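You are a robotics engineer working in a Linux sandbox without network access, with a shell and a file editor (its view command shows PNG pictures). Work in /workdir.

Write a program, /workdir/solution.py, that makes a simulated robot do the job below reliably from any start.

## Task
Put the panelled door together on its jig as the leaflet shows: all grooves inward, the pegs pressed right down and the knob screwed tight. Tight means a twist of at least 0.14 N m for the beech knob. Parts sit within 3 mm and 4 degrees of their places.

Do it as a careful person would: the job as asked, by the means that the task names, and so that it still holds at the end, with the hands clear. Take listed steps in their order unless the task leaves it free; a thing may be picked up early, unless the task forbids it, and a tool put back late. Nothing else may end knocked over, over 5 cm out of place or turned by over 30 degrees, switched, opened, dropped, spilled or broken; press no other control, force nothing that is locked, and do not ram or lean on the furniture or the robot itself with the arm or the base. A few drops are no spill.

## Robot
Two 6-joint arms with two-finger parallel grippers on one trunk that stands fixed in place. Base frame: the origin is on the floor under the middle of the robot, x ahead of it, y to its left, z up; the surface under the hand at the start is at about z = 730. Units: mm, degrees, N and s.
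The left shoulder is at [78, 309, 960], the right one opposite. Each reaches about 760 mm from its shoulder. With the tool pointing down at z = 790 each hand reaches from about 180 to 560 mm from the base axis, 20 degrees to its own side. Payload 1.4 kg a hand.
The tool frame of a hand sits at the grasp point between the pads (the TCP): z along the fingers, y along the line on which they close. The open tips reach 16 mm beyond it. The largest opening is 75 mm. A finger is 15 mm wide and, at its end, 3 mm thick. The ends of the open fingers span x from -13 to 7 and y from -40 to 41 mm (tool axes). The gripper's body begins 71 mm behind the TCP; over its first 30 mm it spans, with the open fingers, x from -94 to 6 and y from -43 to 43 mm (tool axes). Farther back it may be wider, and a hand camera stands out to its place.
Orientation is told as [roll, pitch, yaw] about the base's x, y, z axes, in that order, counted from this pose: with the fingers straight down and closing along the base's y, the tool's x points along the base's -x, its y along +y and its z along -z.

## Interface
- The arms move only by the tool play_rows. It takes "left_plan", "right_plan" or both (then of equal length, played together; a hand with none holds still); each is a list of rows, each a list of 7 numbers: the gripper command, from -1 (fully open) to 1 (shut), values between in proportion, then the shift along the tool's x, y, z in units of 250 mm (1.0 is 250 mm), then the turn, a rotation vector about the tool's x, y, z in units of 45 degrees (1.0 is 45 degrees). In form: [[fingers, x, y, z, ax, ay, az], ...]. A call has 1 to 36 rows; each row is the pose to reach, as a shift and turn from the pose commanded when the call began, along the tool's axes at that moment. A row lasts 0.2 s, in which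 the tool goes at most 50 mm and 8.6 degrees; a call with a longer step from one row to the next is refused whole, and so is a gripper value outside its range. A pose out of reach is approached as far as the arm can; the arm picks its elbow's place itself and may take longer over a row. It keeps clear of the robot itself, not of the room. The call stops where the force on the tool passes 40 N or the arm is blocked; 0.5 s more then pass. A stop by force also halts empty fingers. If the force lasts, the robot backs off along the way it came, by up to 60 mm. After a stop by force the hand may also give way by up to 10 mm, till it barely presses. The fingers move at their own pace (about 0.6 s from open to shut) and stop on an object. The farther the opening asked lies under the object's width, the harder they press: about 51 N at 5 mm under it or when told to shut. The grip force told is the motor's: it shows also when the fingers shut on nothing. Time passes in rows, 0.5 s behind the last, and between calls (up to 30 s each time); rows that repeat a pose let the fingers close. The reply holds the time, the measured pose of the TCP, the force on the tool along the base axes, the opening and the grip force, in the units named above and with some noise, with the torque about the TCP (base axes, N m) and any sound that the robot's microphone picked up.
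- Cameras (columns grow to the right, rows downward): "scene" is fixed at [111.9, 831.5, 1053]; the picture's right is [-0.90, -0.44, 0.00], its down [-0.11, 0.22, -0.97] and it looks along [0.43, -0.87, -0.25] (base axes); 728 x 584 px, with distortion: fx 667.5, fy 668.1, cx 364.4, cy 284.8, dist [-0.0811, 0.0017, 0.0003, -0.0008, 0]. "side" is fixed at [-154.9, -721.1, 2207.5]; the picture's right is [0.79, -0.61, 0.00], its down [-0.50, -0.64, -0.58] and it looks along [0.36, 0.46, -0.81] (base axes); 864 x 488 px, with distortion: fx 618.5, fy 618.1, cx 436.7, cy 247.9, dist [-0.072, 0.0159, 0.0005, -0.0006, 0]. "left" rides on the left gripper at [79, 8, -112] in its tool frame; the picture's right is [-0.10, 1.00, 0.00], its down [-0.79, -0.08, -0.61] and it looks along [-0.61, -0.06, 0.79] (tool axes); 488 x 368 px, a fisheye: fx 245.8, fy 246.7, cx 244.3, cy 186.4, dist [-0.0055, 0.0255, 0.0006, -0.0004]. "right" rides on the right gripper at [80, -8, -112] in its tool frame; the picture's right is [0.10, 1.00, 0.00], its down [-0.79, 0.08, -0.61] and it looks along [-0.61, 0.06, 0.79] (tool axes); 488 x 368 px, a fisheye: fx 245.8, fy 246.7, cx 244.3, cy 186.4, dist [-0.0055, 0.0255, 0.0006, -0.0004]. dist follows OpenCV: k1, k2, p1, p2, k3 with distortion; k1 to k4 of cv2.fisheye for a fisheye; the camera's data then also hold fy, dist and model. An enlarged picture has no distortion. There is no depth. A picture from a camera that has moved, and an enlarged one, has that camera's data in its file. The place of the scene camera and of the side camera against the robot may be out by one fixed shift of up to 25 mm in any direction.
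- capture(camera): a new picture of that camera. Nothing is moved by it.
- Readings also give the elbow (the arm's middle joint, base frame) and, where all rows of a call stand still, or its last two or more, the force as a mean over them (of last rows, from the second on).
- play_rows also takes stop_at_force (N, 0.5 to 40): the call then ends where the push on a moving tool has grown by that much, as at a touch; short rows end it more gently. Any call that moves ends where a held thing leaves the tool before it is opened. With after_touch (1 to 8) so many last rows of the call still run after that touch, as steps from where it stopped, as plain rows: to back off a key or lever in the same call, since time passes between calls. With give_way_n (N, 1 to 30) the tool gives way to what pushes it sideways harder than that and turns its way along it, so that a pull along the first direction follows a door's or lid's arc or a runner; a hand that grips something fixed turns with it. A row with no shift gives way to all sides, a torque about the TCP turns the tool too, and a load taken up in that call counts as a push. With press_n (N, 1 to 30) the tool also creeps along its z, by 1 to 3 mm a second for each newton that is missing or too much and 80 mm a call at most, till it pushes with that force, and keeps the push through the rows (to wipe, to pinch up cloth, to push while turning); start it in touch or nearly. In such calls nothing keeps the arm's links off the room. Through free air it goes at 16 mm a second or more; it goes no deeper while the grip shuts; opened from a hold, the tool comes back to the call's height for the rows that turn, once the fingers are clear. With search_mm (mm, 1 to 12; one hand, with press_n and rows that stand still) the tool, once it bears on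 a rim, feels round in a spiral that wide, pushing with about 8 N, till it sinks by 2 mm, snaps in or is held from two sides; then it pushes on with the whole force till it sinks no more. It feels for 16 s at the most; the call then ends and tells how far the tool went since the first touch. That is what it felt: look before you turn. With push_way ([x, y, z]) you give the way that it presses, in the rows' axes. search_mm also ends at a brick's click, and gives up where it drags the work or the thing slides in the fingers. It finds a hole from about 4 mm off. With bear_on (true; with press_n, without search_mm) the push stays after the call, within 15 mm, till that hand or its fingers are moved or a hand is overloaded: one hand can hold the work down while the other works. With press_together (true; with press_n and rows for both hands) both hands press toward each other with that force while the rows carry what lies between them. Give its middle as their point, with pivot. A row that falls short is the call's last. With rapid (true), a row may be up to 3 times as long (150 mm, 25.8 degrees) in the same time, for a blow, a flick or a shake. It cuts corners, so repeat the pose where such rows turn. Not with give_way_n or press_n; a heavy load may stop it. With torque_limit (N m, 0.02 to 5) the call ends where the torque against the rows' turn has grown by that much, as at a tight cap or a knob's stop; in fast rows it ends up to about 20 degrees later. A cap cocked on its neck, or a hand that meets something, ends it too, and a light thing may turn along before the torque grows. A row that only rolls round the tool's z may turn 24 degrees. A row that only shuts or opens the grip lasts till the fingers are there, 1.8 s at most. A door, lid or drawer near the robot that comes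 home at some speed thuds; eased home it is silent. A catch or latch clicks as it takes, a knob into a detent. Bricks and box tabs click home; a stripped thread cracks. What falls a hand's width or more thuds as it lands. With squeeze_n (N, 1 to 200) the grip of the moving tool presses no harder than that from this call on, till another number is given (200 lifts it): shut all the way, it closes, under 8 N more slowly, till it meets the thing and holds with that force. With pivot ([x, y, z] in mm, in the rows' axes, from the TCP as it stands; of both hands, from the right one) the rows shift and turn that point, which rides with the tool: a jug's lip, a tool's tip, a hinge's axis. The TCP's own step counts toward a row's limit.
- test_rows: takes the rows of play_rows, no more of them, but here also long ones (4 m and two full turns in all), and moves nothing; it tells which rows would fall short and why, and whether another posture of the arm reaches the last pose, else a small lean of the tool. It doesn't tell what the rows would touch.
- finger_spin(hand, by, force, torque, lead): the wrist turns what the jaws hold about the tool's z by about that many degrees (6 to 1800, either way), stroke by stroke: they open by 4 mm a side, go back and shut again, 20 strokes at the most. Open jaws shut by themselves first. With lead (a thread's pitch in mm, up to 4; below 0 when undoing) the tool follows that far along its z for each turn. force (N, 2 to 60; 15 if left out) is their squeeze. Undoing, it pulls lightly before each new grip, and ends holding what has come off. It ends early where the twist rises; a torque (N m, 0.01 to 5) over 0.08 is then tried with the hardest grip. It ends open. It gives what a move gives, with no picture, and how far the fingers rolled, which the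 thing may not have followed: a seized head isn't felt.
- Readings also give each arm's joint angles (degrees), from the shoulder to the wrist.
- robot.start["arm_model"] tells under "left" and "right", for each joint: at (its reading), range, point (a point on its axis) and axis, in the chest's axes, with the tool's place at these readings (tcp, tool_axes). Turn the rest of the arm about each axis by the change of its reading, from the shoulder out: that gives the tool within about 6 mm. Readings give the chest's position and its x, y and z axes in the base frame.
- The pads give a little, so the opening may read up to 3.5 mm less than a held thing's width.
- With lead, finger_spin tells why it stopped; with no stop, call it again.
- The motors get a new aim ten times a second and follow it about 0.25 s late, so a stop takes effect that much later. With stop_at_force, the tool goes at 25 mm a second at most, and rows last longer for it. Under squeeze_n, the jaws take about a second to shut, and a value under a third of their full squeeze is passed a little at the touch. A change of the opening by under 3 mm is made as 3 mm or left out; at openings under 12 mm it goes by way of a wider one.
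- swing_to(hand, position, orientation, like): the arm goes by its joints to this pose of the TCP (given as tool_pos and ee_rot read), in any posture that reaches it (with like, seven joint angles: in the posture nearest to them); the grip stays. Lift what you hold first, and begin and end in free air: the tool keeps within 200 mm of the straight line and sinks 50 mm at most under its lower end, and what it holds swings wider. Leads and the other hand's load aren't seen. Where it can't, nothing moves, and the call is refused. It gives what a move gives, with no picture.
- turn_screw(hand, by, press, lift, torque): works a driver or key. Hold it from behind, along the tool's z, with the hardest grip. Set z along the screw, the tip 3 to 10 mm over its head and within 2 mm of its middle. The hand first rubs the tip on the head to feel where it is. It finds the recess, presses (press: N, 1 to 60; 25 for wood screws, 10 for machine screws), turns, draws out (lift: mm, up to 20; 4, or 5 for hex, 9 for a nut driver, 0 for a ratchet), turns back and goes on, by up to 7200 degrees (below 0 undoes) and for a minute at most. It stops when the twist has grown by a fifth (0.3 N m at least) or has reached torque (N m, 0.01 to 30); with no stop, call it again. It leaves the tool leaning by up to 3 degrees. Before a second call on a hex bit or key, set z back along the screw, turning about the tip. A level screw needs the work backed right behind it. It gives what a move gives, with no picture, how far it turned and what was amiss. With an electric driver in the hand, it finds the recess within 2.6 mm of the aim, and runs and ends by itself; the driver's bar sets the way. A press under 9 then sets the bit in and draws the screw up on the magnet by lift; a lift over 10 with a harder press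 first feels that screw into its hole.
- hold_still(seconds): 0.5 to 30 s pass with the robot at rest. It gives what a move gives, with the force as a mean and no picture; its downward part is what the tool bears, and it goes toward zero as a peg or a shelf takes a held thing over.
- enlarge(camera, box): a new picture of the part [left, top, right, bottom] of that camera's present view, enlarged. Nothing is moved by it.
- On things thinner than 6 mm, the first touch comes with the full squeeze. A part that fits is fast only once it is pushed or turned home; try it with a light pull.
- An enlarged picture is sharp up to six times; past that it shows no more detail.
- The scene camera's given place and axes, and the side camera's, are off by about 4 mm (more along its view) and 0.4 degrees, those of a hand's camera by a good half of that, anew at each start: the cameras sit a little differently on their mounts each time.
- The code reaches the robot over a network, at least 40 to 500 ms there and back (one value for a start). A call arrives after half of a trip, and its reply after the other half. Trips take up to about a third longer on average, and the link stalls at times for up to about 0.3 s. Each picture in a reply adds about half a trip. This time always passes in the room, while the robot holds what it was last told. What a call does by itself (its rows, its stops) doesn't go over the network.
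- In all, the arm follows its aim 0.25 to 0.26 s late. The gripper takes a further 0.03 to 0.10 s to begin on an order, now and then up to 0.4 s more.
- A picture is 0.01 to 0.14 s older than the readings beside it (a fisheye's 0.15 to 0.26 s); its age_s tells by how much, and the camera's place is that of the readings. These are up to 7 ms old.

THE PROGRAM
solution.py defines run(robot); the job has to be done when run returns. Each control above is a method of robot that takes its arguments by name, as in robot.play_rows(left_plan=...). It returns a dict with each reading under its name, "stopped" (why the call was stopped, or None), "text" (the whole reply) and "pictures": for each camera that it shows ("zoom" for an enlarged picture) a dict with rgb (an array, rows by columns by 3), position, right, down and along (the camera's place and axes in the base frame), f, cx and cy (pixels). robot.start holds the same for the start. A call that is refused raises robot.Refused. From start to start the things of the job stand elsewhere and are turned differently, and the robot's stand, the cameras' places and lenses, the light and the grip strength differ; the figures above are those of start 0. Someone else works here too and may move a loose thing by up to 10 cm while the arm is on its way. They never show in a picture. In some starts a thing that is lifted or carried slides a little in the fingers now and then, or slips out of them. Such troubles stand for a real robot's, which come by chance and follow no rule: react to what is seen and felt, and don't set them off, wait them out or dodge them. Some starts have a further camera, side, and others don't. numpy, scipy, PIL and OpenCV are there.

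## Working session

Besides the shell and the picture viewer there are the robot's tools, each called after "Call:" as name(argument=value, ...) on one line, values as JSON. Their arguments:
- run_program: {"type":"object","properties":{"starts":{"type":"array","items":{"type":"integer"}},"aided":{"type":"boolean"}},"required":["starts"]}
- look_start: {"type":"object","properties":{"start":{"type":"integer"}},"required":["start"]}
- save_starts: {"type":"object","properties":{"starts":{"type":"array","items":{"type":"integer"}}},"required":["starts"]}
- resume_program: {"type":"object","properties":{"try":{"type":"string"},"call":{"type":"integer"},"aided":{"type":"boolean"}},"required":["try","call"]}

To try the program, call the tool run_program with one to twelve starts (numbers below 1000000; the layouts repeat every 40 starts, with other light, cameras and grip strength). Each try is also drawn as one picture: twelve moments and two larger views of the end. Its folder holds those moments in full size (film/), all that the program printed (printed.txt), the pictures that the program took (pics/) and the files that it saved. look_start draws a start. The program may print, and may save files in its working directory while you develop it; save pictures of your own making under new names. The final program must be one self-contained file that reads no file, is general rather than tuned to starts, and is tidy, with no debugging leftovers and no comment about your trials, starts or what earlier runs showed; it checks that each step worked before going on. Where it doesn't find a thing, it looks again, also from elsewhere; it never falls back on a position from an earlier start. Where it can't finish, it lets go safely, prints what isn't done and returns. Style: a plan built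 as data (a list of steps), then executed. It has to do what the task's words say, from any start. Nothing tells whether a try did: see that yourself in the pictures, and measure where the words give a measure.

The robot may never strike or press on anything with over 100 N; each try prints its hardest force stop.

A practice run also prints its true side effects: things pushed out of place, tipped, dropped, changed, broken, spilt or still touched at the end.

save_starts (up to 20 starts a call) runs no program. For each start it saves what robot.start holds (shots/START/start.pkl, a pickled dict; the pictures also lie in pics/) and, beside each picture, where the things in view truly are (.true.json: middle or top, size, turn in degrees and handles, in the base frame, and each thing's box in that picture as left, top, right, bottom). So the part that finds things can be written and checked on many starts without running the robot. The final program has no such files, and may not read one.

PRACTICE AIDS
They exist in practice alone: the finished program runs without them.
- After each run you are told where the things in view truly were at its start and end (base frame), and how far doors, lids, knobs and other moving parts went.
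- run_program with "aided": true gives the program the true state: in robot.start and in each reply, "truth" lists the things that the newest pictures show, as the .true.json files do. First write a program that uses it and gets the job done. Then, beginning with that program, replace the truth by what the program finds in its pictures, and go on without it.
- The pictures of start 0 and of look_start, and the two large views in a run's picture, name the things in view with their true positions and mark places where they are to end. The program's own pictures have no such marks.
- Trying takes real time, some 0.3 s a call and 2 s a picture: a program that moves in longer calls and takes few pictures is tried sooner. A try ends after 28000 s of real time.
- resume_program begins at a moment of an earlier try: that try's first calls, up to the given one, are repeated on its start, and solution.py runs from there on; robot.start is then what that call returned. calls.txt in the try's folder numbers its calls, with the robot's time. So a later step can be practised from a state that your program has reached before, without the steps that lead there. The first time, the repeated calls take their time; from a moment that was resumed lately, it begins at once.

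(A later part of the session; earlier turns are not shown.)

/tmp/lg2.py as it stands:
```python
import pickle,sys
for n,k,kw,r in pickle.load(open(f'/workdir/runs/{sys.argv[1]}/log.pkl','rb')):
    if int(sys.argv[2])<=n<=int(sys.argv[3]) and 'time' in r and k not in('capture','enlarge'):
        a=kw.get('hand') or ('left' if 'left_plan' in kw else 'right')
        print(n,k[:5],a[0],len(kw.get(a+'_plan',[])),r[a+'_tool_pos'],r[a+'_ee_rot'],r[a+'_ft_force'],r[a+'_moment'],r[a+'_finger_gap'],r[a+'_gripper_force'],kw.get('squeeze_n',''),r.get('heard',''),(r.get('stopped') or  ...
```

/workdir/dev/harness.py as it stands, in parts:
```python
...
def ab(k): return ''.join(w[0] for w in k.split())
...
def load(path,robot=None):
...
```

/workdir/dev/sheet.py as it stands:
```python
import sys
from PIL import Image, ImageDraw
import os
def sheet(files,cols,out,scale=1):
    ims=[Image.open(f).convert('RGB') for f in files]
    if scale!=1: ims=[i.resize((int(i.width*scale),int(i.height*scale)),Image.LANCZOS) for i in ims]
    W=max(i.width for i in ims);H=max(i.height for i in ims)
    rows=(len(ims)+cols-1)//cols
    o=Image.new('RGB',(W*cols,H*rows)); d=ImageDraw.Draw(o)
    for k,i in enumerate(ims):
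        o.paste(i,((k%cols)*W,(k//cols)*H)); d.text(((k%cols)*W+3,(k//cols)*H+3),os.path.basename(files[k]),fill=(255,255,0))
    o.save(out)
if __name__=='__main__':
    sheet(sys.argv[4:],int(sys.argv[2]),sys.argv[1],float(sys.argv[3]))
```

```bash
cd /workdir; cat runs/045_start179/printed.txt | cut -c1-200; cat /tmp/t10.py /tmp/t9.py; cat dev/replay.py; OMP_NUM_THREADS=1 python3 - <<'E'
import sys;sys.path.insert(0,'/workdir/dev')
from harness import *
import glob,re
for f in sorted(glob.glob('/workdir/runs/045_start179/snap_*.pkl'),key=lambda s:int(re.findall(r'\d+',s)[-1]))[11:]:
    j=load(f);print(f.split('_')[-1],' '.join(f'{ab(t.kind)}({t.T[0,3]:.1f},{t.T[1,3]:.1f})' for t in j.world.things if t.goal is not None and not t.shape.round))
E
```

```text
[197 564s]   !! play_rows stopped in row 7 (right hand): the held thing left the tool None
[198 566s] first long panel: the long panel slipped out of the fingers. Trying again.
[218 637s]   !! play_rows stopped in row 5 (right hand): the held thing left the tool None
[219 639s] first long panel: the long panel slipped out of the fingers. Trying again.
[385 1088s]   !! play_rows stopped in row 15 (right hand): the held thing left the tool None
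[386 1090s] second short panel: the short panel slipped out of the fingers. Trying again.
[609 1681s] knob stile: the knob stile does not come down at its place. Trying again.
[955 2616s] check of the door: not at their places: long panel. Trying again.
[967 2673s] check of the door: not at their places: long panel. Trying again.
[979 2730s] TROUBLE not at their places: long panel
real 3374 s 0@0 1@0 2@13 3@56 4@82 5@125 6@188 7@278 8@338 9@376 10@435 11@494 12@661 13@696 14@751 15@777 16@825 17@844 18@933
import sys;sys.path.insert(0,'/tmp')
from t9 import *
def run(bx,by,seed):
    job=make(bx,by);rng=np.random.default_rng(seed);line=f'{bx},{by} s{seed}:';t00=time.time()
    for a in job.arms: a.errors[0]=rng.normal(size=6)*[.7,.7,.7,2,2,2];q=inverse(a.side,moved(TOOL_DOWN,400,300*a.side,850));a.root.T=moved(a.root.T,*(forward(a.side,q)-forward(a.side,q+a.errors[0]))[:3,3])
    for kind,st,goal in [S[i] for i in (1,0,2,3,4,6,5)]+S[7:]:
        c=[t for t in job.world.things if t.kind==kind and t.goal is None];out=''
        if 'panel' in kind:
            gs,th=Grasp.options(job.arms,c[0]),job.arms[0].obstacles(c[0])
            T=cheapest([(lean / 2 + min(g.work_cost([T, st[1]], th)[0] for g in gs), T) for lean in (0, 4, 8, 12) for T in [tipped(st[0], lean)]])[1];st=[T,st[1]]
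            if tilt_of(T)>1: out+=f'tip{tilt_of(T):.0f}'
        plans=[plan_grasp(job.arms,t,st) for t in c];i=int(np.argmin([p[0] for p in plans]));p=plans[i];t=c[i]
        for n in range(4):
            if p[0]==math.inf:
                t0=time.time();way=plan_shove(job.arms,t)
                if way is None: out+='NONE';break
                out+=f'S{way.round()}({time.time()-t0:.0f}s)';t.T=moved(t.T,*way);p=plan_grasp(job.arms,t,st);continue
            g=p[1]
            if abs(g.tilt)>24: out+=f't{g.tilt}'
            if p[2] is None: break
            t.T=p[2];out+='v';p=plan_grasp(job.arms,t,st)
        t.T=t.goal=goal;t.fixed=True
        tests=[]
        if 'rail' in kind: tests=[((goal[0,3]-79,goal[1,3]),(0,2)),((goal[0,3]-79,goal[1,3]),(0,-2)),(goal[:2,3],(3,0))]
        elif 'stile' in kind: tests=[(goal[:2,3],(0,2)),(goal[:2,3],(0,-2)),(goal[:2,3],(3,0))]
        elif kind not in('peg','knob'): t.T=moved(goal,-18);tests=[(t.T[:2,3],(18,0))]
        for pt,way in tests:
            c,a,T=plan_push(job.arms,t,pt,np.array(way,float))
            if c>9: out+=f' P{way}:{c:.0f}'
        t.T=goal
        if out: line+=f" {''.join(w[0] for w in kind.split())}:{out}"
    try: c,g,f,sw,fi=plan_spin(job.arms,t);line+=f' spin {g.arm.name[0]} {f} {sw} firm@{fi-15}'
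    except Trouble: line+=' NOSPIN'
    print(line,'%.0fs'%(time.time()-t00),flush=True)
if __name__=='__main__':
  for a in sys.argv[1:]:
    for seed in range(1,3): run(*map(int,a.split(',')),seed)
import sys,time;sys.path.insert(0,'/workdir/dev')
from core import *
import pickle,dbg
np.set_printoptions(precision=1,suppress=True,linewidth=170)
class R: start=pickle.load(open(f'/workdir/shots/0/start.pkl','rb'))
def make(bx,by):
    job=Job(R);W=job.world;W.base.T=inv(flat(bx,by,0,750))
    W.things=W.things[:3]
    for k,x,y,yaw in dbg.LAYOUT:
        if k!="hinge stile": W.add_thing(k,flat(x,y,yaw),1)
    for x,y in PEG_RACK: W.add_thing('peg',flat(x,y,0,2),1)
    return job
S=[('middle rail',[flat(-43,26),flat(-11,26)],flat(-12,26)),('end rail',[flat(-43,-140),flat(-11,-140)],flat(-12,-140)),('end rail',[flat(-43,140,180),flat(-11,140,180)],flat(-12,140,180))]
for k,x0,x1,x2 in (('panel',-105,10,26.5),('muntin',-92,-27,-12),('panel',-105,-67,-50.5)):
    S+=[(f'{n} {k}',[flat(x0,y,90),flat(x1,y,90)],flat(x2,y,90)) for n,y in (('short',82),('long',-56))]
S+=[('knob stile',[flat(-124,0,90),flat(-93,0,90)],flat(-93,0,90))]
S+=[('peg',[flat(x,y,0,22),flat(x,y,0,5)],flat(x,y,0,0)) for x,y in ((-90,138),(66,138),(-90,-138),(66,-138))]
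S+=[('knob',[flat(-93,26,0,34),flat(-93,26,0,20)],flat(-93,26,0,20))]
if __name__=='__main__':
  for a in sys.argv[1:]:
    bx,by=map(int,a.split(','));job=make(bx,by);print('==',bx,by)
    for kind,st,goal in S:
        t0=time.time();out=''
        c=[t for t in job.world.things if t.kind==kind and t.goal is None]
        plans=[plan_grasp(job.arms,t,st) for t in c];i=int(np.argmin([p[0] for p in plans]));p=plans[i];t=c[i]
        for n in range(3):
            if p[1] is None: out+=' NONE';break
            g=p[1];pc=g.pick_cost(g.arm.obstacles(t));out+=f' [{p[0]:.1f} {g.arm.name[0]} yaw{yaw_of(g.tool(pc[1])@TOOL_DOWN):.0f} off{g.offset:.0f} tilt{g.tilt} lean{pc[2]:.0f}]'
            if p[2] is None: break
            t.T=p[2];out+=f' via {t.T[:2,3]}{yaw_of(t.T):.0f}';p=plan_grasp(job.arms,t,st)
        t.T=t.goal=goal;print(f'{kind:12s} {time.time()-t0:.1f}s',out)
"""Offline: views and readings of a logged run."""
import glob,os,json,pickle
from harness import *
from PIL import Image
def looks(run):
    """{call number of the capture: (arm name, last reply, [views])}"""
    log=pickle.load(open(f'/workdir/runs/{run}/log.pkl','rb'))
    fs=sorted([f for f in glob.glob(f'/workdir/runs/{run}/pics/*.json') if not os.path.basename(f).startswith('000') and not f.endswith('true.json')],key=lambda f:int(os.path.basename(f).split('_')[0]))
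    caps=[];last=None
    for n,k,kw,r in log:
        if 'left_tool_pos' in r: last=r
        if k in('capture','enlarge'): caps.append((n,k,kw['camera'],last))
    out={}
    for f,(n,k,a,r) in zip(fs[len(fs)-len(caps):],caps):
        if k=='capture': cur=out[n]=(a,r,[f])
        else: cur[2].append(f)
    return out
def view(f):
    j=json.load(open(f));j['rgb']=np.array(Image.open(f[:-5]+'.png').convert('RGB'));return View(j)
def at(job,L,n):
    a,r,fs=L[n];arm=job.arms[a=='right'];arm.note(r);arm.views=[view(f) for f in fs];return arm
661.pkl hs(69.5,0.8) ks(-93.0,-1.3) mr(-12.0,26.8) er(-11.4,-139.6) er(-12.4,140.6) lm(-11.4,-55.5) sm(-10.9,83.5) lp(26.1,-55.7) lp(-52.1,-56.0) sp(-49.2,82.5) sp(27.1,81.8)
696.pkl hs(69.6,0.1) ks(-92.8,0.1) mr(-12.0,26.9) er(-11.4,-139.7) er(-12.4,140.2) lm(-11.4,-55.5) sm(-10.0,83.5) lp(26.1,-55.6) lp(-52.1,-56.0) sp(-49.2,82.5) sp(27.0,81.8)
751.pkl hs(69.5,0.2) ks(-92.9,0.5) mr(-12.0,26.1) er(-11.4,-139.9) er(-12.0,140.2) lm(-11.3,-55.5) sm(-11.2,82.0) lp(26.6,-55.5) lp(-51.9,-55.8) sp(-49.2,82.5) sp(27.1,81.8)
777.pkl hs(69.7,0.9) ks(-92.6,0.4) mr(-12.0,26.3) er(-11.5,-140.1) er(-11.7,141.3) lm(-11.2,-55.5) sm(-10.6,82.0) lp(26.6,-55.5) lp(-51.9,-55.8) sp(-49.2,82.4) sp(27.1,81.8)
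825.pkl hs(69.4,-0.0) ks(-93.3,0.2) mr(-12.0,26.4) er(-11.7,-139.8) er(-11.4,141.5) lm(-11.9,-55.5) sm(-10.4,82.0) lp(26.6,-55.5) lp(-51.8,-55.8) sp(-49.2,82.6) sp(27.1,82.4)
844.pkl hs(69.4,0.3) ks(-92.9,0.5) mr(-12.0,26.1) er(-11.8,-139.8) er(-11.5,140.6) lm(-11.2,-55.5) sm(-10.8,82.0) lp(26.6,-55.5) lp(-51.8,-55.8) sp(-49.2,82.5) sp(27.1,82.4)
933.pkl hs(69.9,-0.0) ks(-94.0,0.8) mr(-11.9,26.9) er(-11.7,-139.3) er(-11.4,140.6) lm(-11.1,-55.5) sm(-10.9,82.0) lp(26.6,-55.5) lp(-53.2,-55.7) sp(-49.2,82.5) sp(27.1,82.3)
949.pkl hs(68.8,-0.9) ks(-93.3,1.1) mr(-12.1,26.3) er(-11.5,-140.4) er(-12.3,140.7) lm(-11.2,-55.5) sm(-11.6,83.0) lp(26.6,-55.5) lp(-60.2,-55.7) sp(-49.2,82.5) sp(27.1,82.3)
979.pkl hs(68.9,-0.3) ks(-93.5,0.8) mr(-11.9,26.3) er(-11.5,-139.8) er(-12.3,140.5) lm(-11.5,-56.0) sm(-11.5,82.0) lp(26.6,-56.0) lp(-60.4,-56.0) sp(-49.2,82.0) sp(27.1,82.0)
```

```bash
cd /workdir; sed -n '/===== 11/,/===== 12/p' runs/045_start179/trace.txt | cut -c1-175
```

```text
[494 1390s] ===== 11 knob stile
[494 1390s] > push middle rail at[-91.   29.3] by[ 0.  -3.3]
[498 1406s]  look l (-89.4 56.2 43.6|0.0 -0.4 -89.9) corr [ 0.2 -0.3 -0.2] mr:46/0.98/1.0 F(-12.0 27.7 -0.0|0.0 0.0 -1.3) [-0.5  0.4  0.6] 0.0
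[503 1418s]  look l (-92.0 56.7 46.2|0.6 0.3 -89.9) corr [-0.9 -0.6 -0.5] mr:48/0.96/0.9 lm:18/0.78/0.6 F(-12.2 28.1 0.0|0.0 0.0 -1.0) [0.1 0.4 0.2] 0.0
[503 1418s] < push True
[503 1418s] > push middle rail at[-91.2  29.6] by[ 0.  -3.6]
[506 1423s]  look l (-90.5 55.0 43.2|-0.0 -0.2 -89.9) corr [-0.2 -0.3  0.2] ks:58/0.88/0.4 mr:48/0.96/0.9 F(-12.2 28.2 0.0|0.0 0.0 -1.0) [-0.1 -0.3  0.6] 0.0
[513 1440s]  look l (-89.7 52.6 47.0|1.0 -0.4 -89.9) corr [ 0.  -0.2 -0.2] mr:49/0.96/0.9 F(-12.1 27.1 0.0|0.0 0.0 -0.4) [ 1.2 -0.8  0.2] 0.0
[513 1440s] < push True
[513 1440s] > push end rail at[-91.4 143. ] by[ 0. -3.]
[516 1448s]  look l (-89.3 172.9 40.1|0.2 0.3 -0.1) corr [ 0.2 -0.3 -0.1] ks:36/0.78/0.9 er:43/1.00/1.0 F(-12.1 141.9 -0.0|0.0 0.0 178.9) [-0.2 -0.8 -0.3] 0.0
[522 1463s]  look l (-91.0 169.1 47.9|0.6 0.6 0.2) corr [ 0.4 -0.2  0.2] ks:36/0.78/0.9 er:43/0.98/0.9 F(-11.6 140.0 -0.0|0.0 0.0 178.7) [-1.   1.  -0.8] 0.0
[522 1463s] < push True
[522 1463s] > push middle rail at[-90.7  28.3] by[ 0.  -2.3]
[525 1471s]  look l (-89.2 57.3 44.0|0.1 0.1 -89.8) corr [ 0.5  0.6 -0.1] mr:47/0.96/0.9 F(-11.8 27.6 0.0|0.0 0.0 -0.5) [ 1.  -1.   0.2] 0.0
[532 1488s]  look l (-90.5 52.5 47.2|0.6 -0.3 -90.0) corr [-1.  -0.6 -0.8] ks:60/0.88/0.2 mr:51/0.98/1.0 F(-11.7 26.2 0.0|0.0 0.0 0.5) [ 0.4 -0.2  0.2] 0.0
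[532 1488s] < push True
[532 1488s] > push end rail at[-91.1 141.7] by[ 0.  -1.7]
[535 1496s]  look l (-87.0 172.2 41.3|0.1 0.0 -0.0) corr [0.5 0.2 0.1] ks:37/0.78/0.2 er:44/0.98/0.9 F(-11.9 141.2 -0.0|0.0 0.0 179.6) [ 0.2 -0.2 -0.3] 0.0
[544 1517s]  look l (-89.0 170.2 45.1|1.0 0.1 0.2) corr [-0.4  0.1 -0.4] ks:37/0.81/0.2 er:44/0.95/0.8 F(-11.8 139.5 -0.0|0.0 0.0 -179.5) [ 1.1  0.3 -0.3] 0.0
[544 1517s] < push True
[544 1517s] > push end rail at[-90.8 138.8] by[0.  1.2]
[547 1525s]  look l (-89.2 111.3 43.8|-0.3 -0.3 -89.6) corr [ 0.1  1.  -0.2] er:67/0.99/0.9 F(-12.1 139.7 -0.0|0.0 0.0 -179.1) [ 0.3 -0.7 -0.6] 0.0
[551 1535s]  look l (-92.3 111.8 44.4|0.4 0.3 -89.8) corr [-0.2 -0.1 -0.2] er:68/1.00/1.0 F(-12.3 140.3 -0.0|0.0 0.0 -180.0) [ 0.5 -0.5 -0.7] 0.0
[551 1535s] < push True
[551 1535s] > pick knob stile left off26 tilt-40
[554 1545s]  look l (140.1 -29.8 63.9|-20.3 -34.7 -29.9) corr [-1.5 -1.7 -1.1] hs:73/0.77/0.4 ks:79/0.90/1.0 F(146.4 -1.7 -0.0|0.0 0.0 -89.8) [-0.1 -0.6  0. ] 26.0
[554 1545s] < pick False
[554 1545s] > pick knob stile left off26 tilt-32
[557 1551s]  look l (139.8 20.5 60.6|-16.2 -27.9 -29.8) corr [-2.9 -5.7 -4.2] ks:112/0.78/0.2 lm:22/0.18/0.0 F(145.4 0.1 0.0|0.0 0.0 90.1) [-1.4  0.4 -0.2] 26.0
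[563 1568s] < pick False
[563 1568s] > pick knob stile left off26 tilt-32
[566 1573s]  look l (142.8 27.5 66.0|-16.4 -28.3 -29.7) corr [-0.5 -0.2 -1.2] ks:113/0.78/0.2 F(145.4 0.1 0.0|0.0 0.0 90.1) [-1.   0.8 -0.3] 26.0
[572 1591s] < pick False
[572 1591s] > pick knob stile left off26 tilt-40
[575 1596s]  look l (148.0 27.9 70.1|-20.1 -35.9 -29.9) corr [1.4 0.3 2.5] ks:108/0.99/1.0 F(146.9 -1.3 -0.0|0.0 0.0 90.1) [ 0.9  0.8 -0.1] 26.0
[580 1613s] < pick True
[581 1613s]  look l (141.7 26.3 56.6|-19.7 -34.4 -30.0) corr [ 0.3  1.  -0.5] hs:54/0.76/0.4 ks:103/0.88/0.9 L(143.5 -0.7 16.7|0.2 0.4 89.9) [-1.   0.4 -2.1] 4.6
[581 1613s] > put_down knob stile left off26 tilt-40
[583 1620s]  look l (-152.6 27.7 50.2|-19.8 -34.4 -30.2) corr [-1.3  0.6 -0.3] ks:146/0.77/0.7 L(-151.1 1.3 8.8|2.4 1.3 90.1) [-0.3  1.1 -1.7] 4.6
[583 1620s]  look l (-152.6 27.7 50.2|-19.8 -34.4 -30.2) corr [-1.3  0.6 -0.3] ks:146/0.73/0.6 L(-151.4 3.9 8.8|1.2 1.4 87.3) [-0.3  1.1 -1.7] 4.6
[583 1620s]  look l (-152.6 27.7 50.2|-19.8 -34.4 -30.2) corr [-1.3  0.6 -0.3] ks:229/0.36/0.0 er:74/0.62/0.2 L(-151.5 0.5 -6.1|-1.2 -6.7 86.2) [-0.3  1.1 -1.7] 4.6
[585 1625s]  look l (-152.1 29.0 41.9|-22.0 -36.1 -29.9) corr [ 0.2  0.2 -0. ] hs:31/0.77/0.9 ks:150/0.83/0.7 sp:44/0.93/0.4 L(-149.6 1.5 1.7|-0.1 0.1 89.5) [-0.4  0.3 -1.5] 4
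[586 1629s] > release knob stile left off26 tilt-40
[590 1634s]  look l (-153.3 28.8 62.9|-21.3 -36.4 -29.4) corr [0.5 0.1 0.4] ks:197/1.00/1.0 F(-151.5 2.4 0.0|0.0 0.0 89.8) [-0.3 -0.3  0.3] 25.6
[590 1634s] > pick knob stile left off26 tilt0
[593 1643s]  look l (-152.0 26.9 60.7|-0.0 -0.4 -45.4) corr [ 0.4 -0.3 -0.1] ks:133/0.99/1.0 F(-151.6 2.5 0.0|0.0 0.0 89.8) [-0.7  1.6  0.2] 25.6
[597 1656s] < pick True
[598 1656s]  look l (-152.2 29.5 56.1|0.3 0.3 -45.1) corr [-0.   0.8 -0.9] ks:126/0.75/0.6 L(-154.0 4.4 19.2|0.1 -0.0 89.1) [-0.4 -0.1 -1.5] 4.8
[598 1656s]  look l (-152.2 29.5 56.1|0.3 0.3 -45.1) corr [-0.   0.8 -1. ] ks:114/0.86/0.4 L(-155.7 2.6 23.0|1.6 -4.5 89.5) [-0.4 -0.1 -1.5] 4.8
[598 1656s]  look l (-152.2 29.5 56.1|0.3 0.3 -45.1) corr [-0.   0.8 -1. ] ks:110/0.87/0.2 L(-155.7 1.6 26.4|0.4 -7.2 89.5) [-0.4 -0.1 -1.5] 4.8
[600 1660s]  look l (-117.2 26.0 48.4|-1.6 3.7 -44.9) corr [ 0.8 -0.9  0.5] ks:117/0.69/0.5 L(-122.8 -1.7 16.8|0.9 -1.8 88.6) [-1.   1.3 -1.1] 4.8
[600 1660s]  look l (-117.2 26.0 48.4|-1.6 3.7 -44.9) corr [ 0.8 -0.9  0.5] ks:116/0.86/0.3 L(-123.3 -2.8 18.2|2.0 -4.5 88.9) [-1.   1.3 -1.1] 4.8
[600 1660s]  look l (-117.2 26.0 48.4|-1.6 3.7 -44.9) corr [ 0.8 -0.9  0.5] ks:116/0.86/0.4 L(-123.2 -5.0 18.7|2.1 -5.6 89.0) [-1.   1.3 -1.1] 4.8
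[602 1665s]  look l (-113.8 26.7 48.4|-4.4 7.2 -44.0) corr [-0.7 -0.3  1.4] ks:115/0.59/0.2 mr:51/0.84/0.6 L(-121.4 -3.6 20.2|1.1 -2.1 89.4) [-1.2  0.5  4. ] 4.8
[602 1665s]  look l (-113.8 26.7 48.4|-4.4 7.2 -44.0) corr [-0.7 -0.3  1.4] ks:115/0.79/0.4 mr:51/0.84/0.6 L(-122.2 -3.8 20.0|1.6 -5.0 88.5) [-1.2  0.5  4. ] 4.8
[602 1665s]  look l (-113.8 26.7 48.4|-4.4 7.2 -44.0) corr [-0.7 -0.3  1.4] ks:115/0.81/0.3 mr:51/0.84/0.6 L(-122.0 -3.8 19.8|1.6 -5.5 88.5) [-1.2  0.5  4. ] 4.8
[605 1671s]  look l (-109.6 27.2 49.5|-8.0 10.6 -42.4) corr [0.2 0.3 0.8] ks:82/0.27/0.0 sm:59/0.90/0.4 L(-118.9 -5.2 22.9|-0.2 -1.2 89.4) [ 0.5 -0.7  6.2] 4.8
[605 1671s]  look l (-109.6 27.2 49.5|-8.0 10.6 -42.4) corr [0.2 0.3 0.8] ks:130/0.76/0.3 sm:60/0.88/0.4 L(-119.8 -5.3 20.4|1.9 -5.0 88.6) [ 0.5 -0.7  6.2] 4.8
[605 1671s]  look l (-109.6 27.2 49.5|-8.0 10.6 -42.4) corr [0.2 0.3 0.8] ks:129/0.78/0.5 sm:59/0.90/0.4 L(-119.8 -3.2 20.7|1.7 -5.1 88.6) [ 0.5 -0.7  6.2] 4.8
[608 1678s]  look l (-109.5 31.0 41.9|-11.2 14.7 -40.7) corr [ 0.1  0.4 -0.2] ks:128/0.77/0.1 L(-121.1 -3.1 14.9|-0.3 -1.2 90.0) [1.3 0.1 4.7] 4.8
[608 1678s]  look l (-109.5 31.0 42.0|-11.2 14.7 -40.7) corr [ 0.1  0.4 -0.2] ks:128/0.78/0.3 L(-121.1 -1.9 14.6|-0.3 -1.7 89.9) [1.3 0.1 4.7] 4.8
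[608 1678s]  look l (-109.5 31.0 42.0|-11.2 14.7 -40.7) corr [ 0.1  0.4 -0.2] ks:129/0.80/0.3 L(-121.3 -1.2 14.8|-0.3 -1.1 89.9) [1.3 0.1 4.7] 4.8
[609 1681s] knob stile: the knob stile does not come down at its place. Trying again.
[609 1681s] > put_down knob stile left off26 tilt0
[611 1689s]  look l (-34.5 231.0 41.7|-16.1 -11.4 49.5) corr [-0.1 -0.1  0.3] ks:119/0.79/0.0 L(-0.2 218.7 14.6|-0.2 -0.3 -179.7) [-1.8  0.1 -0.2] 4.8
[611 1689s]  look l (-34.5 231.0 41.7|-16.1 -11.4 49.5) corr [-0.1 -0.2  0.3] ks:120/0.82/0.2 L(-0.9 218.7 13.4|0.1 0.2 -179.7) [-1.8  0.1 -0.2] 4.8
[611 1689s]  look l (-34.5 231.0 41.7|-16.1 -11.4 49.5) corr [-0.1 -0.2  0.3] ks:121/0.83/0.2 L(-1.2 218.8 13.4|0.3 0.2 -179.7) [-1.8  0.1 -0.2] 4.8
[613 1693s]  look l (-31.7 230.8 41.3|-17.2 -11.7 49.2) corr [0.5 0.5 0.8] ks:119/0.75/0.0 L(2.8 218.0 14.5|-1.8 -0.4 -179.6) [-1.   1.1  4.3] 4.8
[613 1693s]  look l (-31.7 230.8 41.3|-17.2 -11.7 49.2) corr [0.5 0.5 0.8] ks:121/0.78/0.0 L(2.3 218.1 13.3|-1.5 0.3 -179.6) [-1.   1.1  4.3] 4.8
[613 1693s]  look l (-31.7 230.8 41.3|-17.2 -11.7 49.2) corr [0.5 0.5 0.8] ks:117/0.83/0.2 L(0.4 218.1 13.5|-1.5 0.2 -179.5) [-1.   1.1  4.3] 4.8
[616 1699s]  look l (-31.6 230.6 41.4|-16.6 -12.0 48.7) corr [-0.   0.1  0.1] ks:118/0.75/0.0 L(3.2 217.9 14.5|-1.7 -0.3 -179.6) [-0.5  0.8  4.8] 4.8
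[616 1699s]  look l (-31.6 230.6 41.4|-16.6 -12.0 48.7) corr [-0.   0.1  0.1] ks:120/0.78/0.2 L(3.0 217.9 13.1|-1.6 0.4 -179.6) [-0.5  0.8  4.8] 4.8
[616 1699s]  look l (-31.6 230.6 41.4|-16.6 -12.0 48.7) corr [-0.1  0.1  0.2] ks:116/0.81/0.0 L(1.1 217.9 13.4|-1.5 0.3 -179.6) [-0.5  0.8  4.8] 4.8
[619 1706s]  look l (-31.6 230.7 41.3|-16.7 -12.3 48.1) corr [0.  0.  0.4] ks:118/0.76/0.0 L(3.1 217.8 14.5|-2.3 -0.3 -179.6) [-0.3  0.8  5.4] 4.8
[619 1706s]  look l (-31.6 230.7 41.3|-16.7 -12.3 48.1) corr [0.  0.  0.4] ks:119/0.79/0.1 L(2.9 217.9 13.0|-2.1 0.4 -179.6) [-0.3  0.8  5.4] 4.8
[619 1706s]  look l (-31.6 230.7 41.3|-16.7 -12.3 48.1) corr [0.  0.  0.4] ks:119/0.78/0.1 L(3.1 217.9 12.9|-1.9 0.5 -179.6) [-0.3  0.8  5.4] 4.8
[621 1712s] > release knob stile left off26 tilt0
[625 1717s]  look l (-31.6 229.5 61.9|-15.7 -12.0 47.5) corr [-0.2 -0.6 -0.9] ks:130/1.00/1.0 F(-5.0 214.7 0.0|0.0 0.0 -179.3) [ 0.1 -0.3 -0.1] 25.8
[625 1717s] > push end rail at[ -90.5 -141.4] by[0.  1.4]
[629 1731s]  look r (-83.3 -170.9 44.6|0.6 -0.7 -0.3) corr [ 0.5 -0.4  0.1] er:46/0.98/0.9 F(-11.4 -140.4 0.0|0.0 0.0 -0.5) [ 1.1 -1.1  0.4] 0.0
[634 1743s]  look r (-87.8 -170.7 44.3|-0.0 0.3 0.2) corr [ 0.1  1.3 -0.3] er:43/0.98/0.9 F(-11.4 -139.6 0.0|0.0 0.0 -0.1) [ 0.   0.9 -0.7] 0.0
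[634 1743s] < push True
[634 1743s] > pick knob stile left off26 tilt0
[638 1758s]  look l (-29.0 215.8 63.7|-0.2 -0.7 15.8) corr [0.4 0.3 0.3] ks:74/1.00/1.0 F(-4.7 214.9 0.0|0.0 0.0 -179.1) [ 0.5 -0.4 -0.3] 25.8
[643 1774s] < pick True
[644 1774s]  look l (-31.4 214.8 56.6|-0.0 0.4 15.8) corr [-0.  -0.3 -0.8] ks:55/1.00/1.0 L(-7.1 214.7 20.4|-0.0 0.7 -179.2) [-1.2 -0.6 -1.7] 4.8
[646 1782s]  look l (-123.6 25.3 48.4|-0.3 -0.2 -74.9) corr [ 0.6  0.  -0.1] ks:50/1.00/1.0 L(-123.8 0.6 12.7|0.0 -0.3 90.2) [-0.8  1.3 -1.1] 4.8
[648 1786s]  look l (-124.1 24.3 36.2|-0.4 -0.1 -75.0) corr [-0.3  0.2 -0.7] ks:55/1.00/1.0 L(-124.5 -0.4 0.7|0.0 -0.1 90.0) [ 1.  -1.5 -1.3] 4.8
[648 1786s] > feed knob stile left off26 tilt0
[651 1793s]  look l (-117.2 25.2 36.3|-0.7 -0.5 -75.2) corr [-0.9 -0.6  0.3] ks:49/1.00/1.0 L(-117.4 0.3 0.9|-0.0 -0.7 89.6) [-1.2  1.4 -0.7] 4.8
[653 1797s]  look l (-111.4 25.1 36.0|-0.6 -0.3 -75.1) corr [-0.7 -0.5  0.4] ks:49/1.00/1.0 L(-111.7 0.3 0.6|-0.0 -1.0 89.0) [-1.1  1.5 -1.7] 4.8
[655 1801s]  look l (-106.1 24.7 36.3|-0.5 -0.2 -75.2) corr [-0.5 -0.3  0.2] ks:49/1.00/1.0 L(-106.7 -0.1 1.0|-0.0 -1.1 88.6) [-1.4  0.4 -0.8] 4.8
[657 1806s]  look l (-92.4 25.3 36.4|-0.9 -0.7 -75.0) corr [-0.6 -0.5 -0.1] ks:30/1.00/1.0 L(-92.5 0.3 1.0|-0.1 -1.4 89.9) [-2.6  1.3  0.3] 4.8
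[657 1806s] < feed True
[657 1806s] > release knob stile left off26 tilt0
[661 1812s]  look l (-95.0 27.0 55.8|-0.4 -0.2 -75.1) corr [ 0.5  0.4 -0.3] ks:23/1.00/1.0 F(-93.0 -1.3 0.0|0.0 0.0 90.0) [-0.6  0.6 -0.3] 25.8
[661 1812s] DONE 11 knob stile (from 494) (-93.0 -1.3 0.0|0.0 0.0 90.0)
[661 1812s] ===== 12 left peg of the knob stile
```

```bash
cd /workdir; r=runs/045_start179; python3 dev/sheet.py /tmp/s1.png 3 0.8 $r/look_0593.jpg $r/look_0598.jpg $r/look_0600.jpg $r/look_0602.jpg $r/look_0611.jpg $r/look_0619.jpg; OMP_NUM_THREADS=1 python3 /tmp/lg2.py 045_start179 593 610 | cut -c1-150
```

```text
594 play_ l 15 [326.3, 14.1, 789.8] [-1.7, -6.2, -46.7] [-0.2, 1.1, -0.8] [0.0, -0.02, -0.01] 25.6 0.2   
595 play_ l 11 [328.1, 12.8, 790.8] [-1.8, -6.5, -46.5] [0.2, -0.6, 0.6] [-0.02, 0.02, 0.03] 25.6 0.1   
596 play_ l 2 [327.6, 12.5, 790.6] [-1.8, -6.5, -46.6] [0.5, 0.1, 1.0] [0.01, 0.04, 0.03] 4.8 32.7 40  
597 play_ l 6 [326.3, 14.3, 810.0] [-1.8, -6.2, -46.7] [-0.4, -0.1, -1.5] [0.05, 0.01, 0.0] 4.8 32.7   
599 play_ l 11 [362.5, 13.1, 801.1] [-5.1, -5.0, -46.5] [-1.0, 1.3, -1.1] [0.08, -0.05, 0.0] 4.8 32.7   
601 play_ l 11 [367.5, 14.6, 799.6] [-9.5, -4.7, -45.5] [-1.2, 0.5, 4.0] [0.13, -0.07, -0.06] 4.8 33.3   
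603 play_ l 5 [371.7, 17.1, 800.9] [-13.8, -4.2, -44.2] [-1.6, 0.1, 2.7] [0.13, -0.09, -0.02] 4.8 33.3   
604 play_ l 11 [371.8, 15.7, 800.3] [-14.3, -4.5, -44.2] [0.5, -0.7, 6.2] [0.13, -0.07, -0.04] 4.8 33.7   
606 play_ l 5 [372.1, 21.8, 793.5] [-18.7, -3.2, -43.1] [-1.0, -0.6, 0.0] [0.1, -0.05, -0.03] 4.8 32.9   
607 play_ l 11 [372.1, 20.2, 792.9] [-19.3, -3.4, -42.7] [1.3, 0.1, 4.7] [0.04, -0.08, -0.03] 4.8 33.2   
609 play_ l 4 [371.3, 20.7, 793.5] [-19.5, -3.1, -42.7] [0.8, -0.6, -0.1] [-0.01, 0.01, 0.0] 4.8 33.0   
610 play_ l 32 [448.7, 236.6, 802.3] [-24.9, 0.5, 46.7] [-1.8, 0.1, -0.2] [0.02, 0.05, -0.02] 4.8 33.2   
```

View /tmp/s1.png

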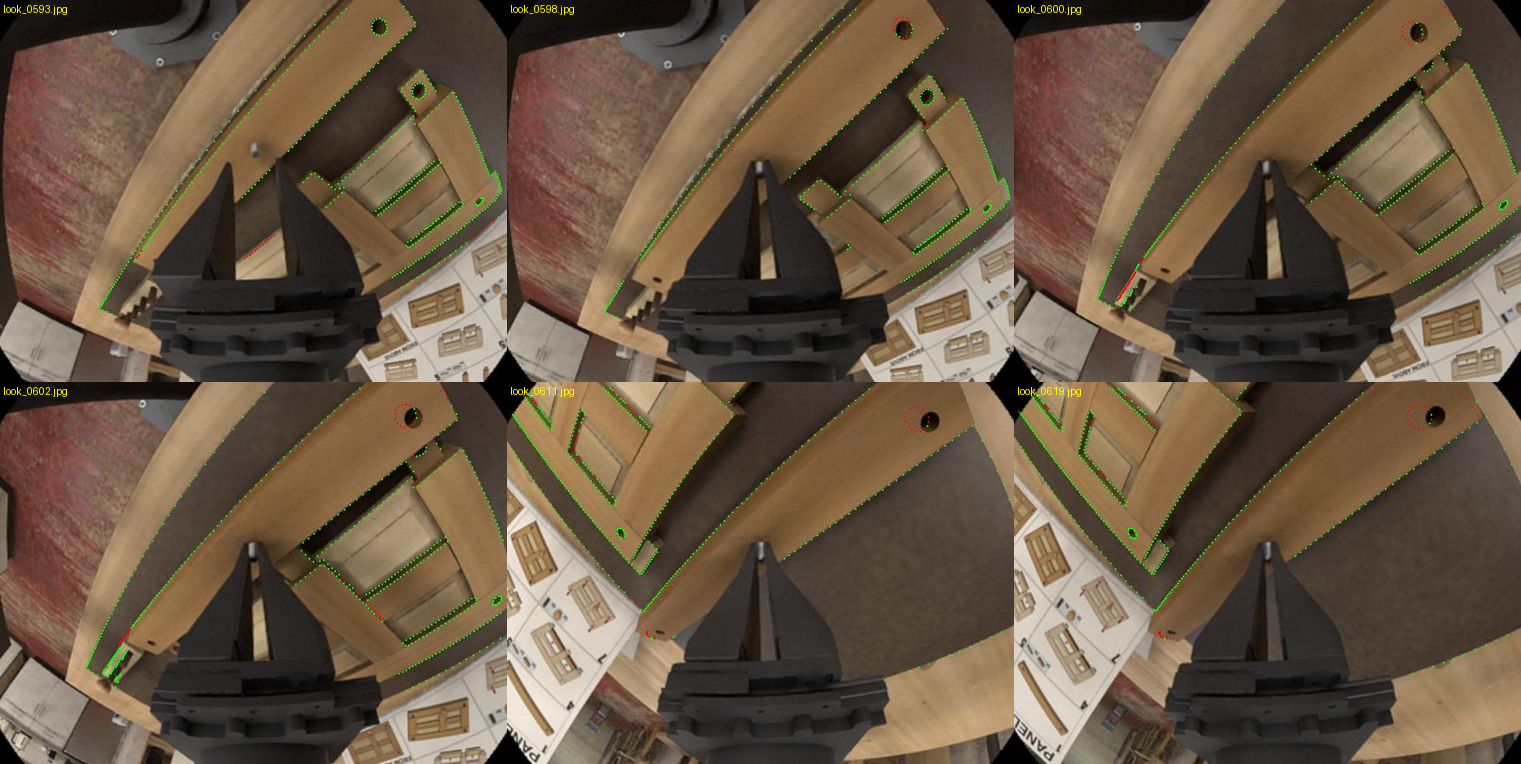

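```bash
cd /workdir; mkdir -p dev/bak/i; cp dev/src/*.py dev/bak/i/; cat dev/src/1_geometry.py; cat dev/ed.py
```

```text
"""Assemble the panelled door on its jig.

All places are told in the frame of the jig board: origin in the middle of its top, x toward the
fence, z up; units are mm, degrees and N. The hand cameras fit models of the parts to the edges in
their pictures. One Kalman filter keeps the parts' poses and the arms' errors together, so every
look also calibrates the arm that took it. PLAN, at the end, lists the leaflet's steps.
"""
import contextlib
import itertools
import math

import cv2
import numpy as np
from scipy.optimize import linprog

# ------------------------------------------------------------------ geometry and kinematics

RAD = math.pi / 180
TOOL_DOWN = np.diag([-1.0, 1.0, -1.0, 1.0])
JOINT_LIMITS = np.array([[-148, 173], [-88, 118], [2, 175], [-88, 88], [2, 178], [-118, 118]], float)
JOINT_HOME = np.array([0, 0, 90, 90, 90, 0], float)


def pose(place=(0, 0, 0), turn=(0, 0, 0)):
    """The 4 x 4 pose with this place and rotation vector."""
    T = np.eye(4)
    T[:3, :3] = cv2.Rodrigues(np.asarray(turn, float) * RAD)[0]
    T[:3, 3] = place
    return T


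def flat(x, y, yaw=0.0, z=0.0):
    return pose((x, y, z), (0, 0, yaw))


def inv(T):
    out = np.eye(4)
    out[:3, :3] = T[:3, :3].T
    out[:3, 3] = -T[:3, :3].T @ T[:3, 3]
    return out


def apply(T, points):
    return np.asarray(points, float) @ T[:3, :3].T + T[:3, 3]


def moved(T, x=0.0, y=0.0, z=0.0):
    out = T.copy()
    out[:3, 3] += (x, y, z)
    return out


def turn_of(T):
    return cv2.Rodrigues(np.ascontiguousarray(T[:3, :3]))[0].ravel() / RAD


def yaw_of(T):
    return math.atan2(T[1, 0] - T[0, 1], T[0, 0] + T[1, 1]) / RAD


def tilt_of(T):
    return math.acos(np.clip(T[2, 2], -1, 1)) / RAD


def wrap(angle, period=360.0):
    return (angle + period / 2) % period - period / 2


def unit(v):
    return v / (np.linalg.norm(v, axis=-1, keepdims=True) + 1e-12)


def blend(A, B, count):
    """Poses on the straight way from A (left out) to B."""
    turn = turn_of(inv(A) @ B)
    out = []
    for s in np.arange(1, count + 1) / count:
        T = A @ pose(turn=turn * s)
        T[:3, 3] = A[:3, 3] + s * (B[:3, 3] - A[:3, 3])
        out.append(T)
    return out


def adjoint(T):
    """Maps a small motion of frame T in its own axes (mm, degrees) to a twist about the origin."""
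    R = T[:3, :3]
    out = np.zeros((6, 6))
    out[:3, :3] = R
    out[:3, 3:] = np.cross(T[:3, 3], R.T).T * RAD
    out[3:, 3:] = R * RAD
    return out


def from_reading(place, angles):
    roll, pitch, yaw = angles
    return flat(place[0], place[1], yaw, place[2]) @ pose(turn=(0, pitch, 0)) @ pose(turn=(roll, 0, 0)) @ TOOL_DOWN


def to_reading(T):
    R = T @ TOOL_DOWN
    angles = math.atan2(R[2, 1], R[2, 2]), -math.asin(R[2, 0]), math.atan2(R[1, 0], R[0, 0])
    return T[:3, 3].tolist(), [a / RAD for a in angles]


def chain(side, q):
    """Tool pose, joint points and joint axes of an arm (side 1 is the left one) in the base frame."""
    points = np.array([[60, 0, 960], [80, 0, 960], [80, 0, 1224], [325, 0, 1284], [325, 0, 1210], [325, 0, 1210]], float)
    axes = np.array([[0, 0, -side], [0, 1, 0], [0, 1, 0], [0, 1, 0], [side, 0, 0], [0, 0, side]], float)
    T = pose((0, 300 * side, 0))
    for i in range(6):
        step = pose(turn=axes[i] * (q[i] - JOINT_HOME[i]))
        step[:3, 3] = points[i] - step[:3, :3] @ points[i]
        points[i], axes[i] = apply(T, points[i]), T[:3, :3] @ axes[i]
        T = T @ step
    return T @ moved(TOOL_DOWN, 281, 0, 1043.7), points, axes


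def forward(side, q):
    return chain(side, q)[0]


def inverse(side, T):
    """Joint angles for a tool pose in the base frame, or None beyond the arm's length."""
    x, z = T[:3, 0], T[:3, 2]
    wrist = T[:3, 3] - 166.3 * z - 44 * x - (60, 300 * side, 960)
    swing = math.atan2(wrist[1], wrist[0])
    out = np.array([math.cos(swing), math.sin(swing), 0])
    across = np.array([-out[1], out[0], 0])
    lean, pitch = math.asin(max(-1, min(1, z @ across))), math.atan2(-(z @ out), -z[2])
    r, h = math.hypot(wrist[0], wrist[1]) + 74 * math.sin(pitch) - 20, wrist[2] + 74 * math.cos(pitch)
    upper, fore = 264, math.hypot(245, 60)
    cosine = (r * r + h * h - upper ** 2 - fore ** 2) / (2 * upper * fore)
    if abs(cosine) > 1:
        return None
    bend = math.acos(cosine)
    shoulder = math.atan2(r, h) - math.atan2(fore * math.sin(bend), upper + fore * math.cos(bend))
    elbow = bend + math.atan2(60, 245)
    x0 = -out * math.cos(pitch) + (0, 0, math.sin(pitch))
    y0 = (across - z * math.sin(lean)) / math.cos(lean)
    roll = math.atan2(x @ y0, x @ x0)
    return np.array([-side * swing, shoulder, elbow, pitch - shoulder - elbow + math.pi,
                     math.pi / 2 + side * lean, -side * roll]) / RAD

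def sub(f,*pairs):
    p='/workdir/dev/src/'+f;import glob;p=glob.glob(p+'*')[0];s=open(p).read()
    for a,b in zip(pairs[::2],pairs[1::2]):
        assert s.count(a)==1,(s.count(a),a)
        s=s.replace(a,b)
    open(p,'w').write(s)
def between(f,a,b,new):
    import glob;p=glob.glob('/workdir/dev/src/'+f+'*')[0];s=open(p).read();assert s.count(a)==1,(s.count(a),a);i=s.index(a);j=s.index(b,i+len(a)) if b else len(s);open(p,'w').write(s[:i]+new+s[j:])
```

```bash
cd /workdir; cat runs/045_start213/printed.txt | cut -c1-200; tail -32 runs/045_start213/trace.txt | cut -c1-250; OMP_NUM_THREADS=1 python3 - <<'E'
import pickle,glob,collections
for f in sorted(glob.glob('/workdir/runs/04[45]*/log.pkl')):
    L=pickle.load(open(f,'rb'));o=[]
    for n,k,kw,r in L:
        if 'out of reach' in r.get('text',''):
            a='left' if 'left_plan' in kw else 'right'
            o.append((n,a[0],[round(v) for v in r[a+'_tool_pos']],[l for l in r['text'].split('\n') if 'out of reach' in l][0][-70:]))
    if o: print(f.split('/')[3],len(o),o[:3])
E
```

```text
[523 1121s] left peg of the knob stile: the peg is not right down. Trying again.
[583 1216s] left peg of the knob stile: the peg is not right down. Trying again.
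[646 1318s] TROUBLE the peg is not right down
real 1969 s 0@0 1@0 2@12 3@36 4@63 5@105 6@149 7@195 8@234 9@282 10@320 11@358
[577 1211s]   !! right hand out of reach, approached as far as the arm can: row 3 (row 3: the arm would meet the robot's body; short by 38.0 mm and 7.0 degrees)
[579 1213s]   !! right hand out of reach, approached as far as the arm can: row 3 (row 3: the arm would meet the robot's body; short by 19.0 mm and 3.0 degrees)
[583 1216s]  look r (-88.9 136.6 64.1|6.4 6.8 -44.9) corr [-1.   0.4 -0.3] p:0/0.00/0.0 F(-89.3 137.6 2.8|0.0 0.0 0.0) [-1.2  1.6 -0.1] 0.0
[583 1216s] left peg of the knob stile: the peg is not right down. Trying again.
[588 1232s]  look l (34.1 82.1 131.6|-0.2 9.3 0.2) corr [1.2 0.1 0.2] p:0/0.00/0.0 F(-89.3 137.6 2.8|0.0 0.0 0.0) [-1.   0.8  0.9] 25.6
[591 1245s]  look r (31.1 -83.0 135.8|0.2 9.3 -0.3) corr [ 1.2 -0.3  0.7] p:14/0.93/0.9 F(-89.3 137.6 2.7|0.0 0.0 0.0) [-1.4 -0.3  1.1] 0.0
[594 1253s]   tap aim [-87.5 135.7  46.5] got [-87.8 137.7  53.4] [0.1, 0.0, 3.3]
[595 1255s]   tap aim [-87.3 134.6  46.5] got [-87.1 135.8  52.9] [-1.2, -1.0, 2.4]
[598 1260s]   !! right hand out of reach, approached as far as the arm can: row 1 (row 1: the arm would meet the robot's body; short by 17.0 mm and 3.0 degrees)
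[600 1262s]   !! right hand out of reach, approached as far as the arm can: row 3 (row 3: the arm would meet the robot's body; short by 38.0 mm and 6.0 degrees)
[602 1264s]   !! right hand out of reach, approached as far as the arm can: row 3 (row 3: the arm would meet the robot's body; short by 23.0 mm and 4.0 degrees)
[604 1266s]   !! right hand out of reach, approached as far as the arm can: row 3 (row 3: the arm would meet the robot's body; short by 38.0 mm and 7.0 degrees)
[606 1268s]   !! right hand out of reach, approached as far as the arm can: row 2 (row 2: the arm would meet the robot's body; short by 19.0 mm and 3.0 degrees)
[610 1272s]  look r (-86.8 134.8 61.3|6.1 6.5 -45.3) corr [ 0.8 -0.9 -1. ] p:0/0.00/0.0 F(-89.2 137.6 2.6|0.0 0.0 0.0) [0.2 1.6 0.7] 0.0
[612 1276s]   tap aim [-87.4 135.7  46.4] got [-88.2 137.7  52.6] [0.5, 0.7, 2.6]
[613 1279s]   tap aim [-87.  134.6  46.4] got [-87.9 135.7  52.3] [-0.3, -1.2, 1.5]
[616 1283s]   !! right hand out of reach, approached as far as the arm can: row 1 (row 1: the arm would meet the robot's body; short by 15.0 mm and 3.0 degrees)
[618 1285s]   !! right hand out of reach, approached as far as the arm can: row 3 (row 3: the arm would meet the robot's body; short by 38.0 mm and 6.0 degrees)
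[620 1288s]   !! right hand out of reach, approached as far as the arm can: row 3 (row 3: the arm would meet the robot's body; short by 25.0 mm and 4.0 degrees)
[622 1290s]   !! right hand out of reach, approached as far as the arm can: row 3 (row 3: the arm would meet the robot's body; short by 38.0 mm and 7.0 degrees)
[624 1292s]   !! right hand out of reach, approached as far as the arm can: row 3 (row 3: the arm would meet the robot's body; short by 21.0 mm and 4.0 degrees)
[628 1294s]  look r (-89.1 135.7 62.4|6.2 6.8 -45.1) corr [-0.2  0.5 -0.1] p:0/0.00/0.0 F(-89.2 137.5 2.6|0.0 0.0 0.0) [-1.1 -1.3  0.1] 0.0
[630 1298s]   tap aim [-87.4 135.7  46.4] got [-87.9 137.3  52.8] [0.2, 0.7, 3.7]
[631 1301s]   tap aim [-87.2 134.7  46.4] got [-87.6 136.2  52.5] [-0.3, -0.1, 1.8]
[634 1305s]   !! right hand out of reach, approached as far as the arm can: row 1 (row 1: the arm would meet the robot's body; short by 16.0 mm and 3.0 degrees)
[636 1307s]   !! right hand out of reach, approached as far as the arm can: row 3 (row 3: the arm would meet the robot's body; short by 38.0 mm and 6.0 degrees)
[638 1309s]   !! right hand out of reach, approached as far as the arm can: row 3 (row 3: the arm would meet the robot's body; short by 25.0 mm and 4.0 degrees)
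[640 1312s]   !! right hand out of reach, approached as far as the arm can: row 3 (row 3: the arm would meet the robot's body; short by 38.0 mm and 7.0 degrees)
[642 1314s]   !! right hand out of reach, approached as far as the arm can: row 3 (row 3: the arm would meet the robot's body; short by 20.0 mm and 3.0 degrees)
[646 1318s]  look r (-87.9 134.6 62.8|6.1 6.5 -45.0) corr [ 0.1 -0.4 -0.5] p:2/1.00/1.0 F(-89.2 137.6 2.7|0.0 0.0 -0.0) [ 1.4  0.1 -0.4] 0.0
[646 1318s] TROUBLE the peg is not right down
[646 1318s] SNAP 
044_start181 76 [(263, 'l', [176, 446, 874], " the arm would meet the robot's body; short by 9.0 mm and 0.0 degrees)"), (266, 'l', [177, 448, 873], " the arm would meet the robot's body; short by 3.0 mm and 0.0 degrees)"), (268, 'l', [177, 449, 872], "the arm would meet the robot's body; short by 35.0 mm and 1.0 degrees)")]
045_start181 7 [(261, 'l', [193, 448, 830], "the arm would meet the robot's body; short by 10.0 mm and 0.0 degrees)"), (264, 'l', [192, 449, 823], " the arm would meet the robot's body; short by 8.0 mm and 0.0 degrees)"), (266, 'l', [191, 449, 817], "the arm would meet the robot's body; short by 27.0 mm and 2.0 degrees)")]
045_start213 43 [(478, 'r', [234, 155, 812], "the arm would meet the robot's body; short by 16.0 mm and 3.0 degrees)"), (480, 'r', [232, 155, 812], "the arm would meet the robot's body; short by 38.0 mm and 6.0 degrees)"), (482, 'r', [231, 155, 812], "the arm would meet the robot's body; short by 23.0 mm and 4.0 degrees)")]
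```

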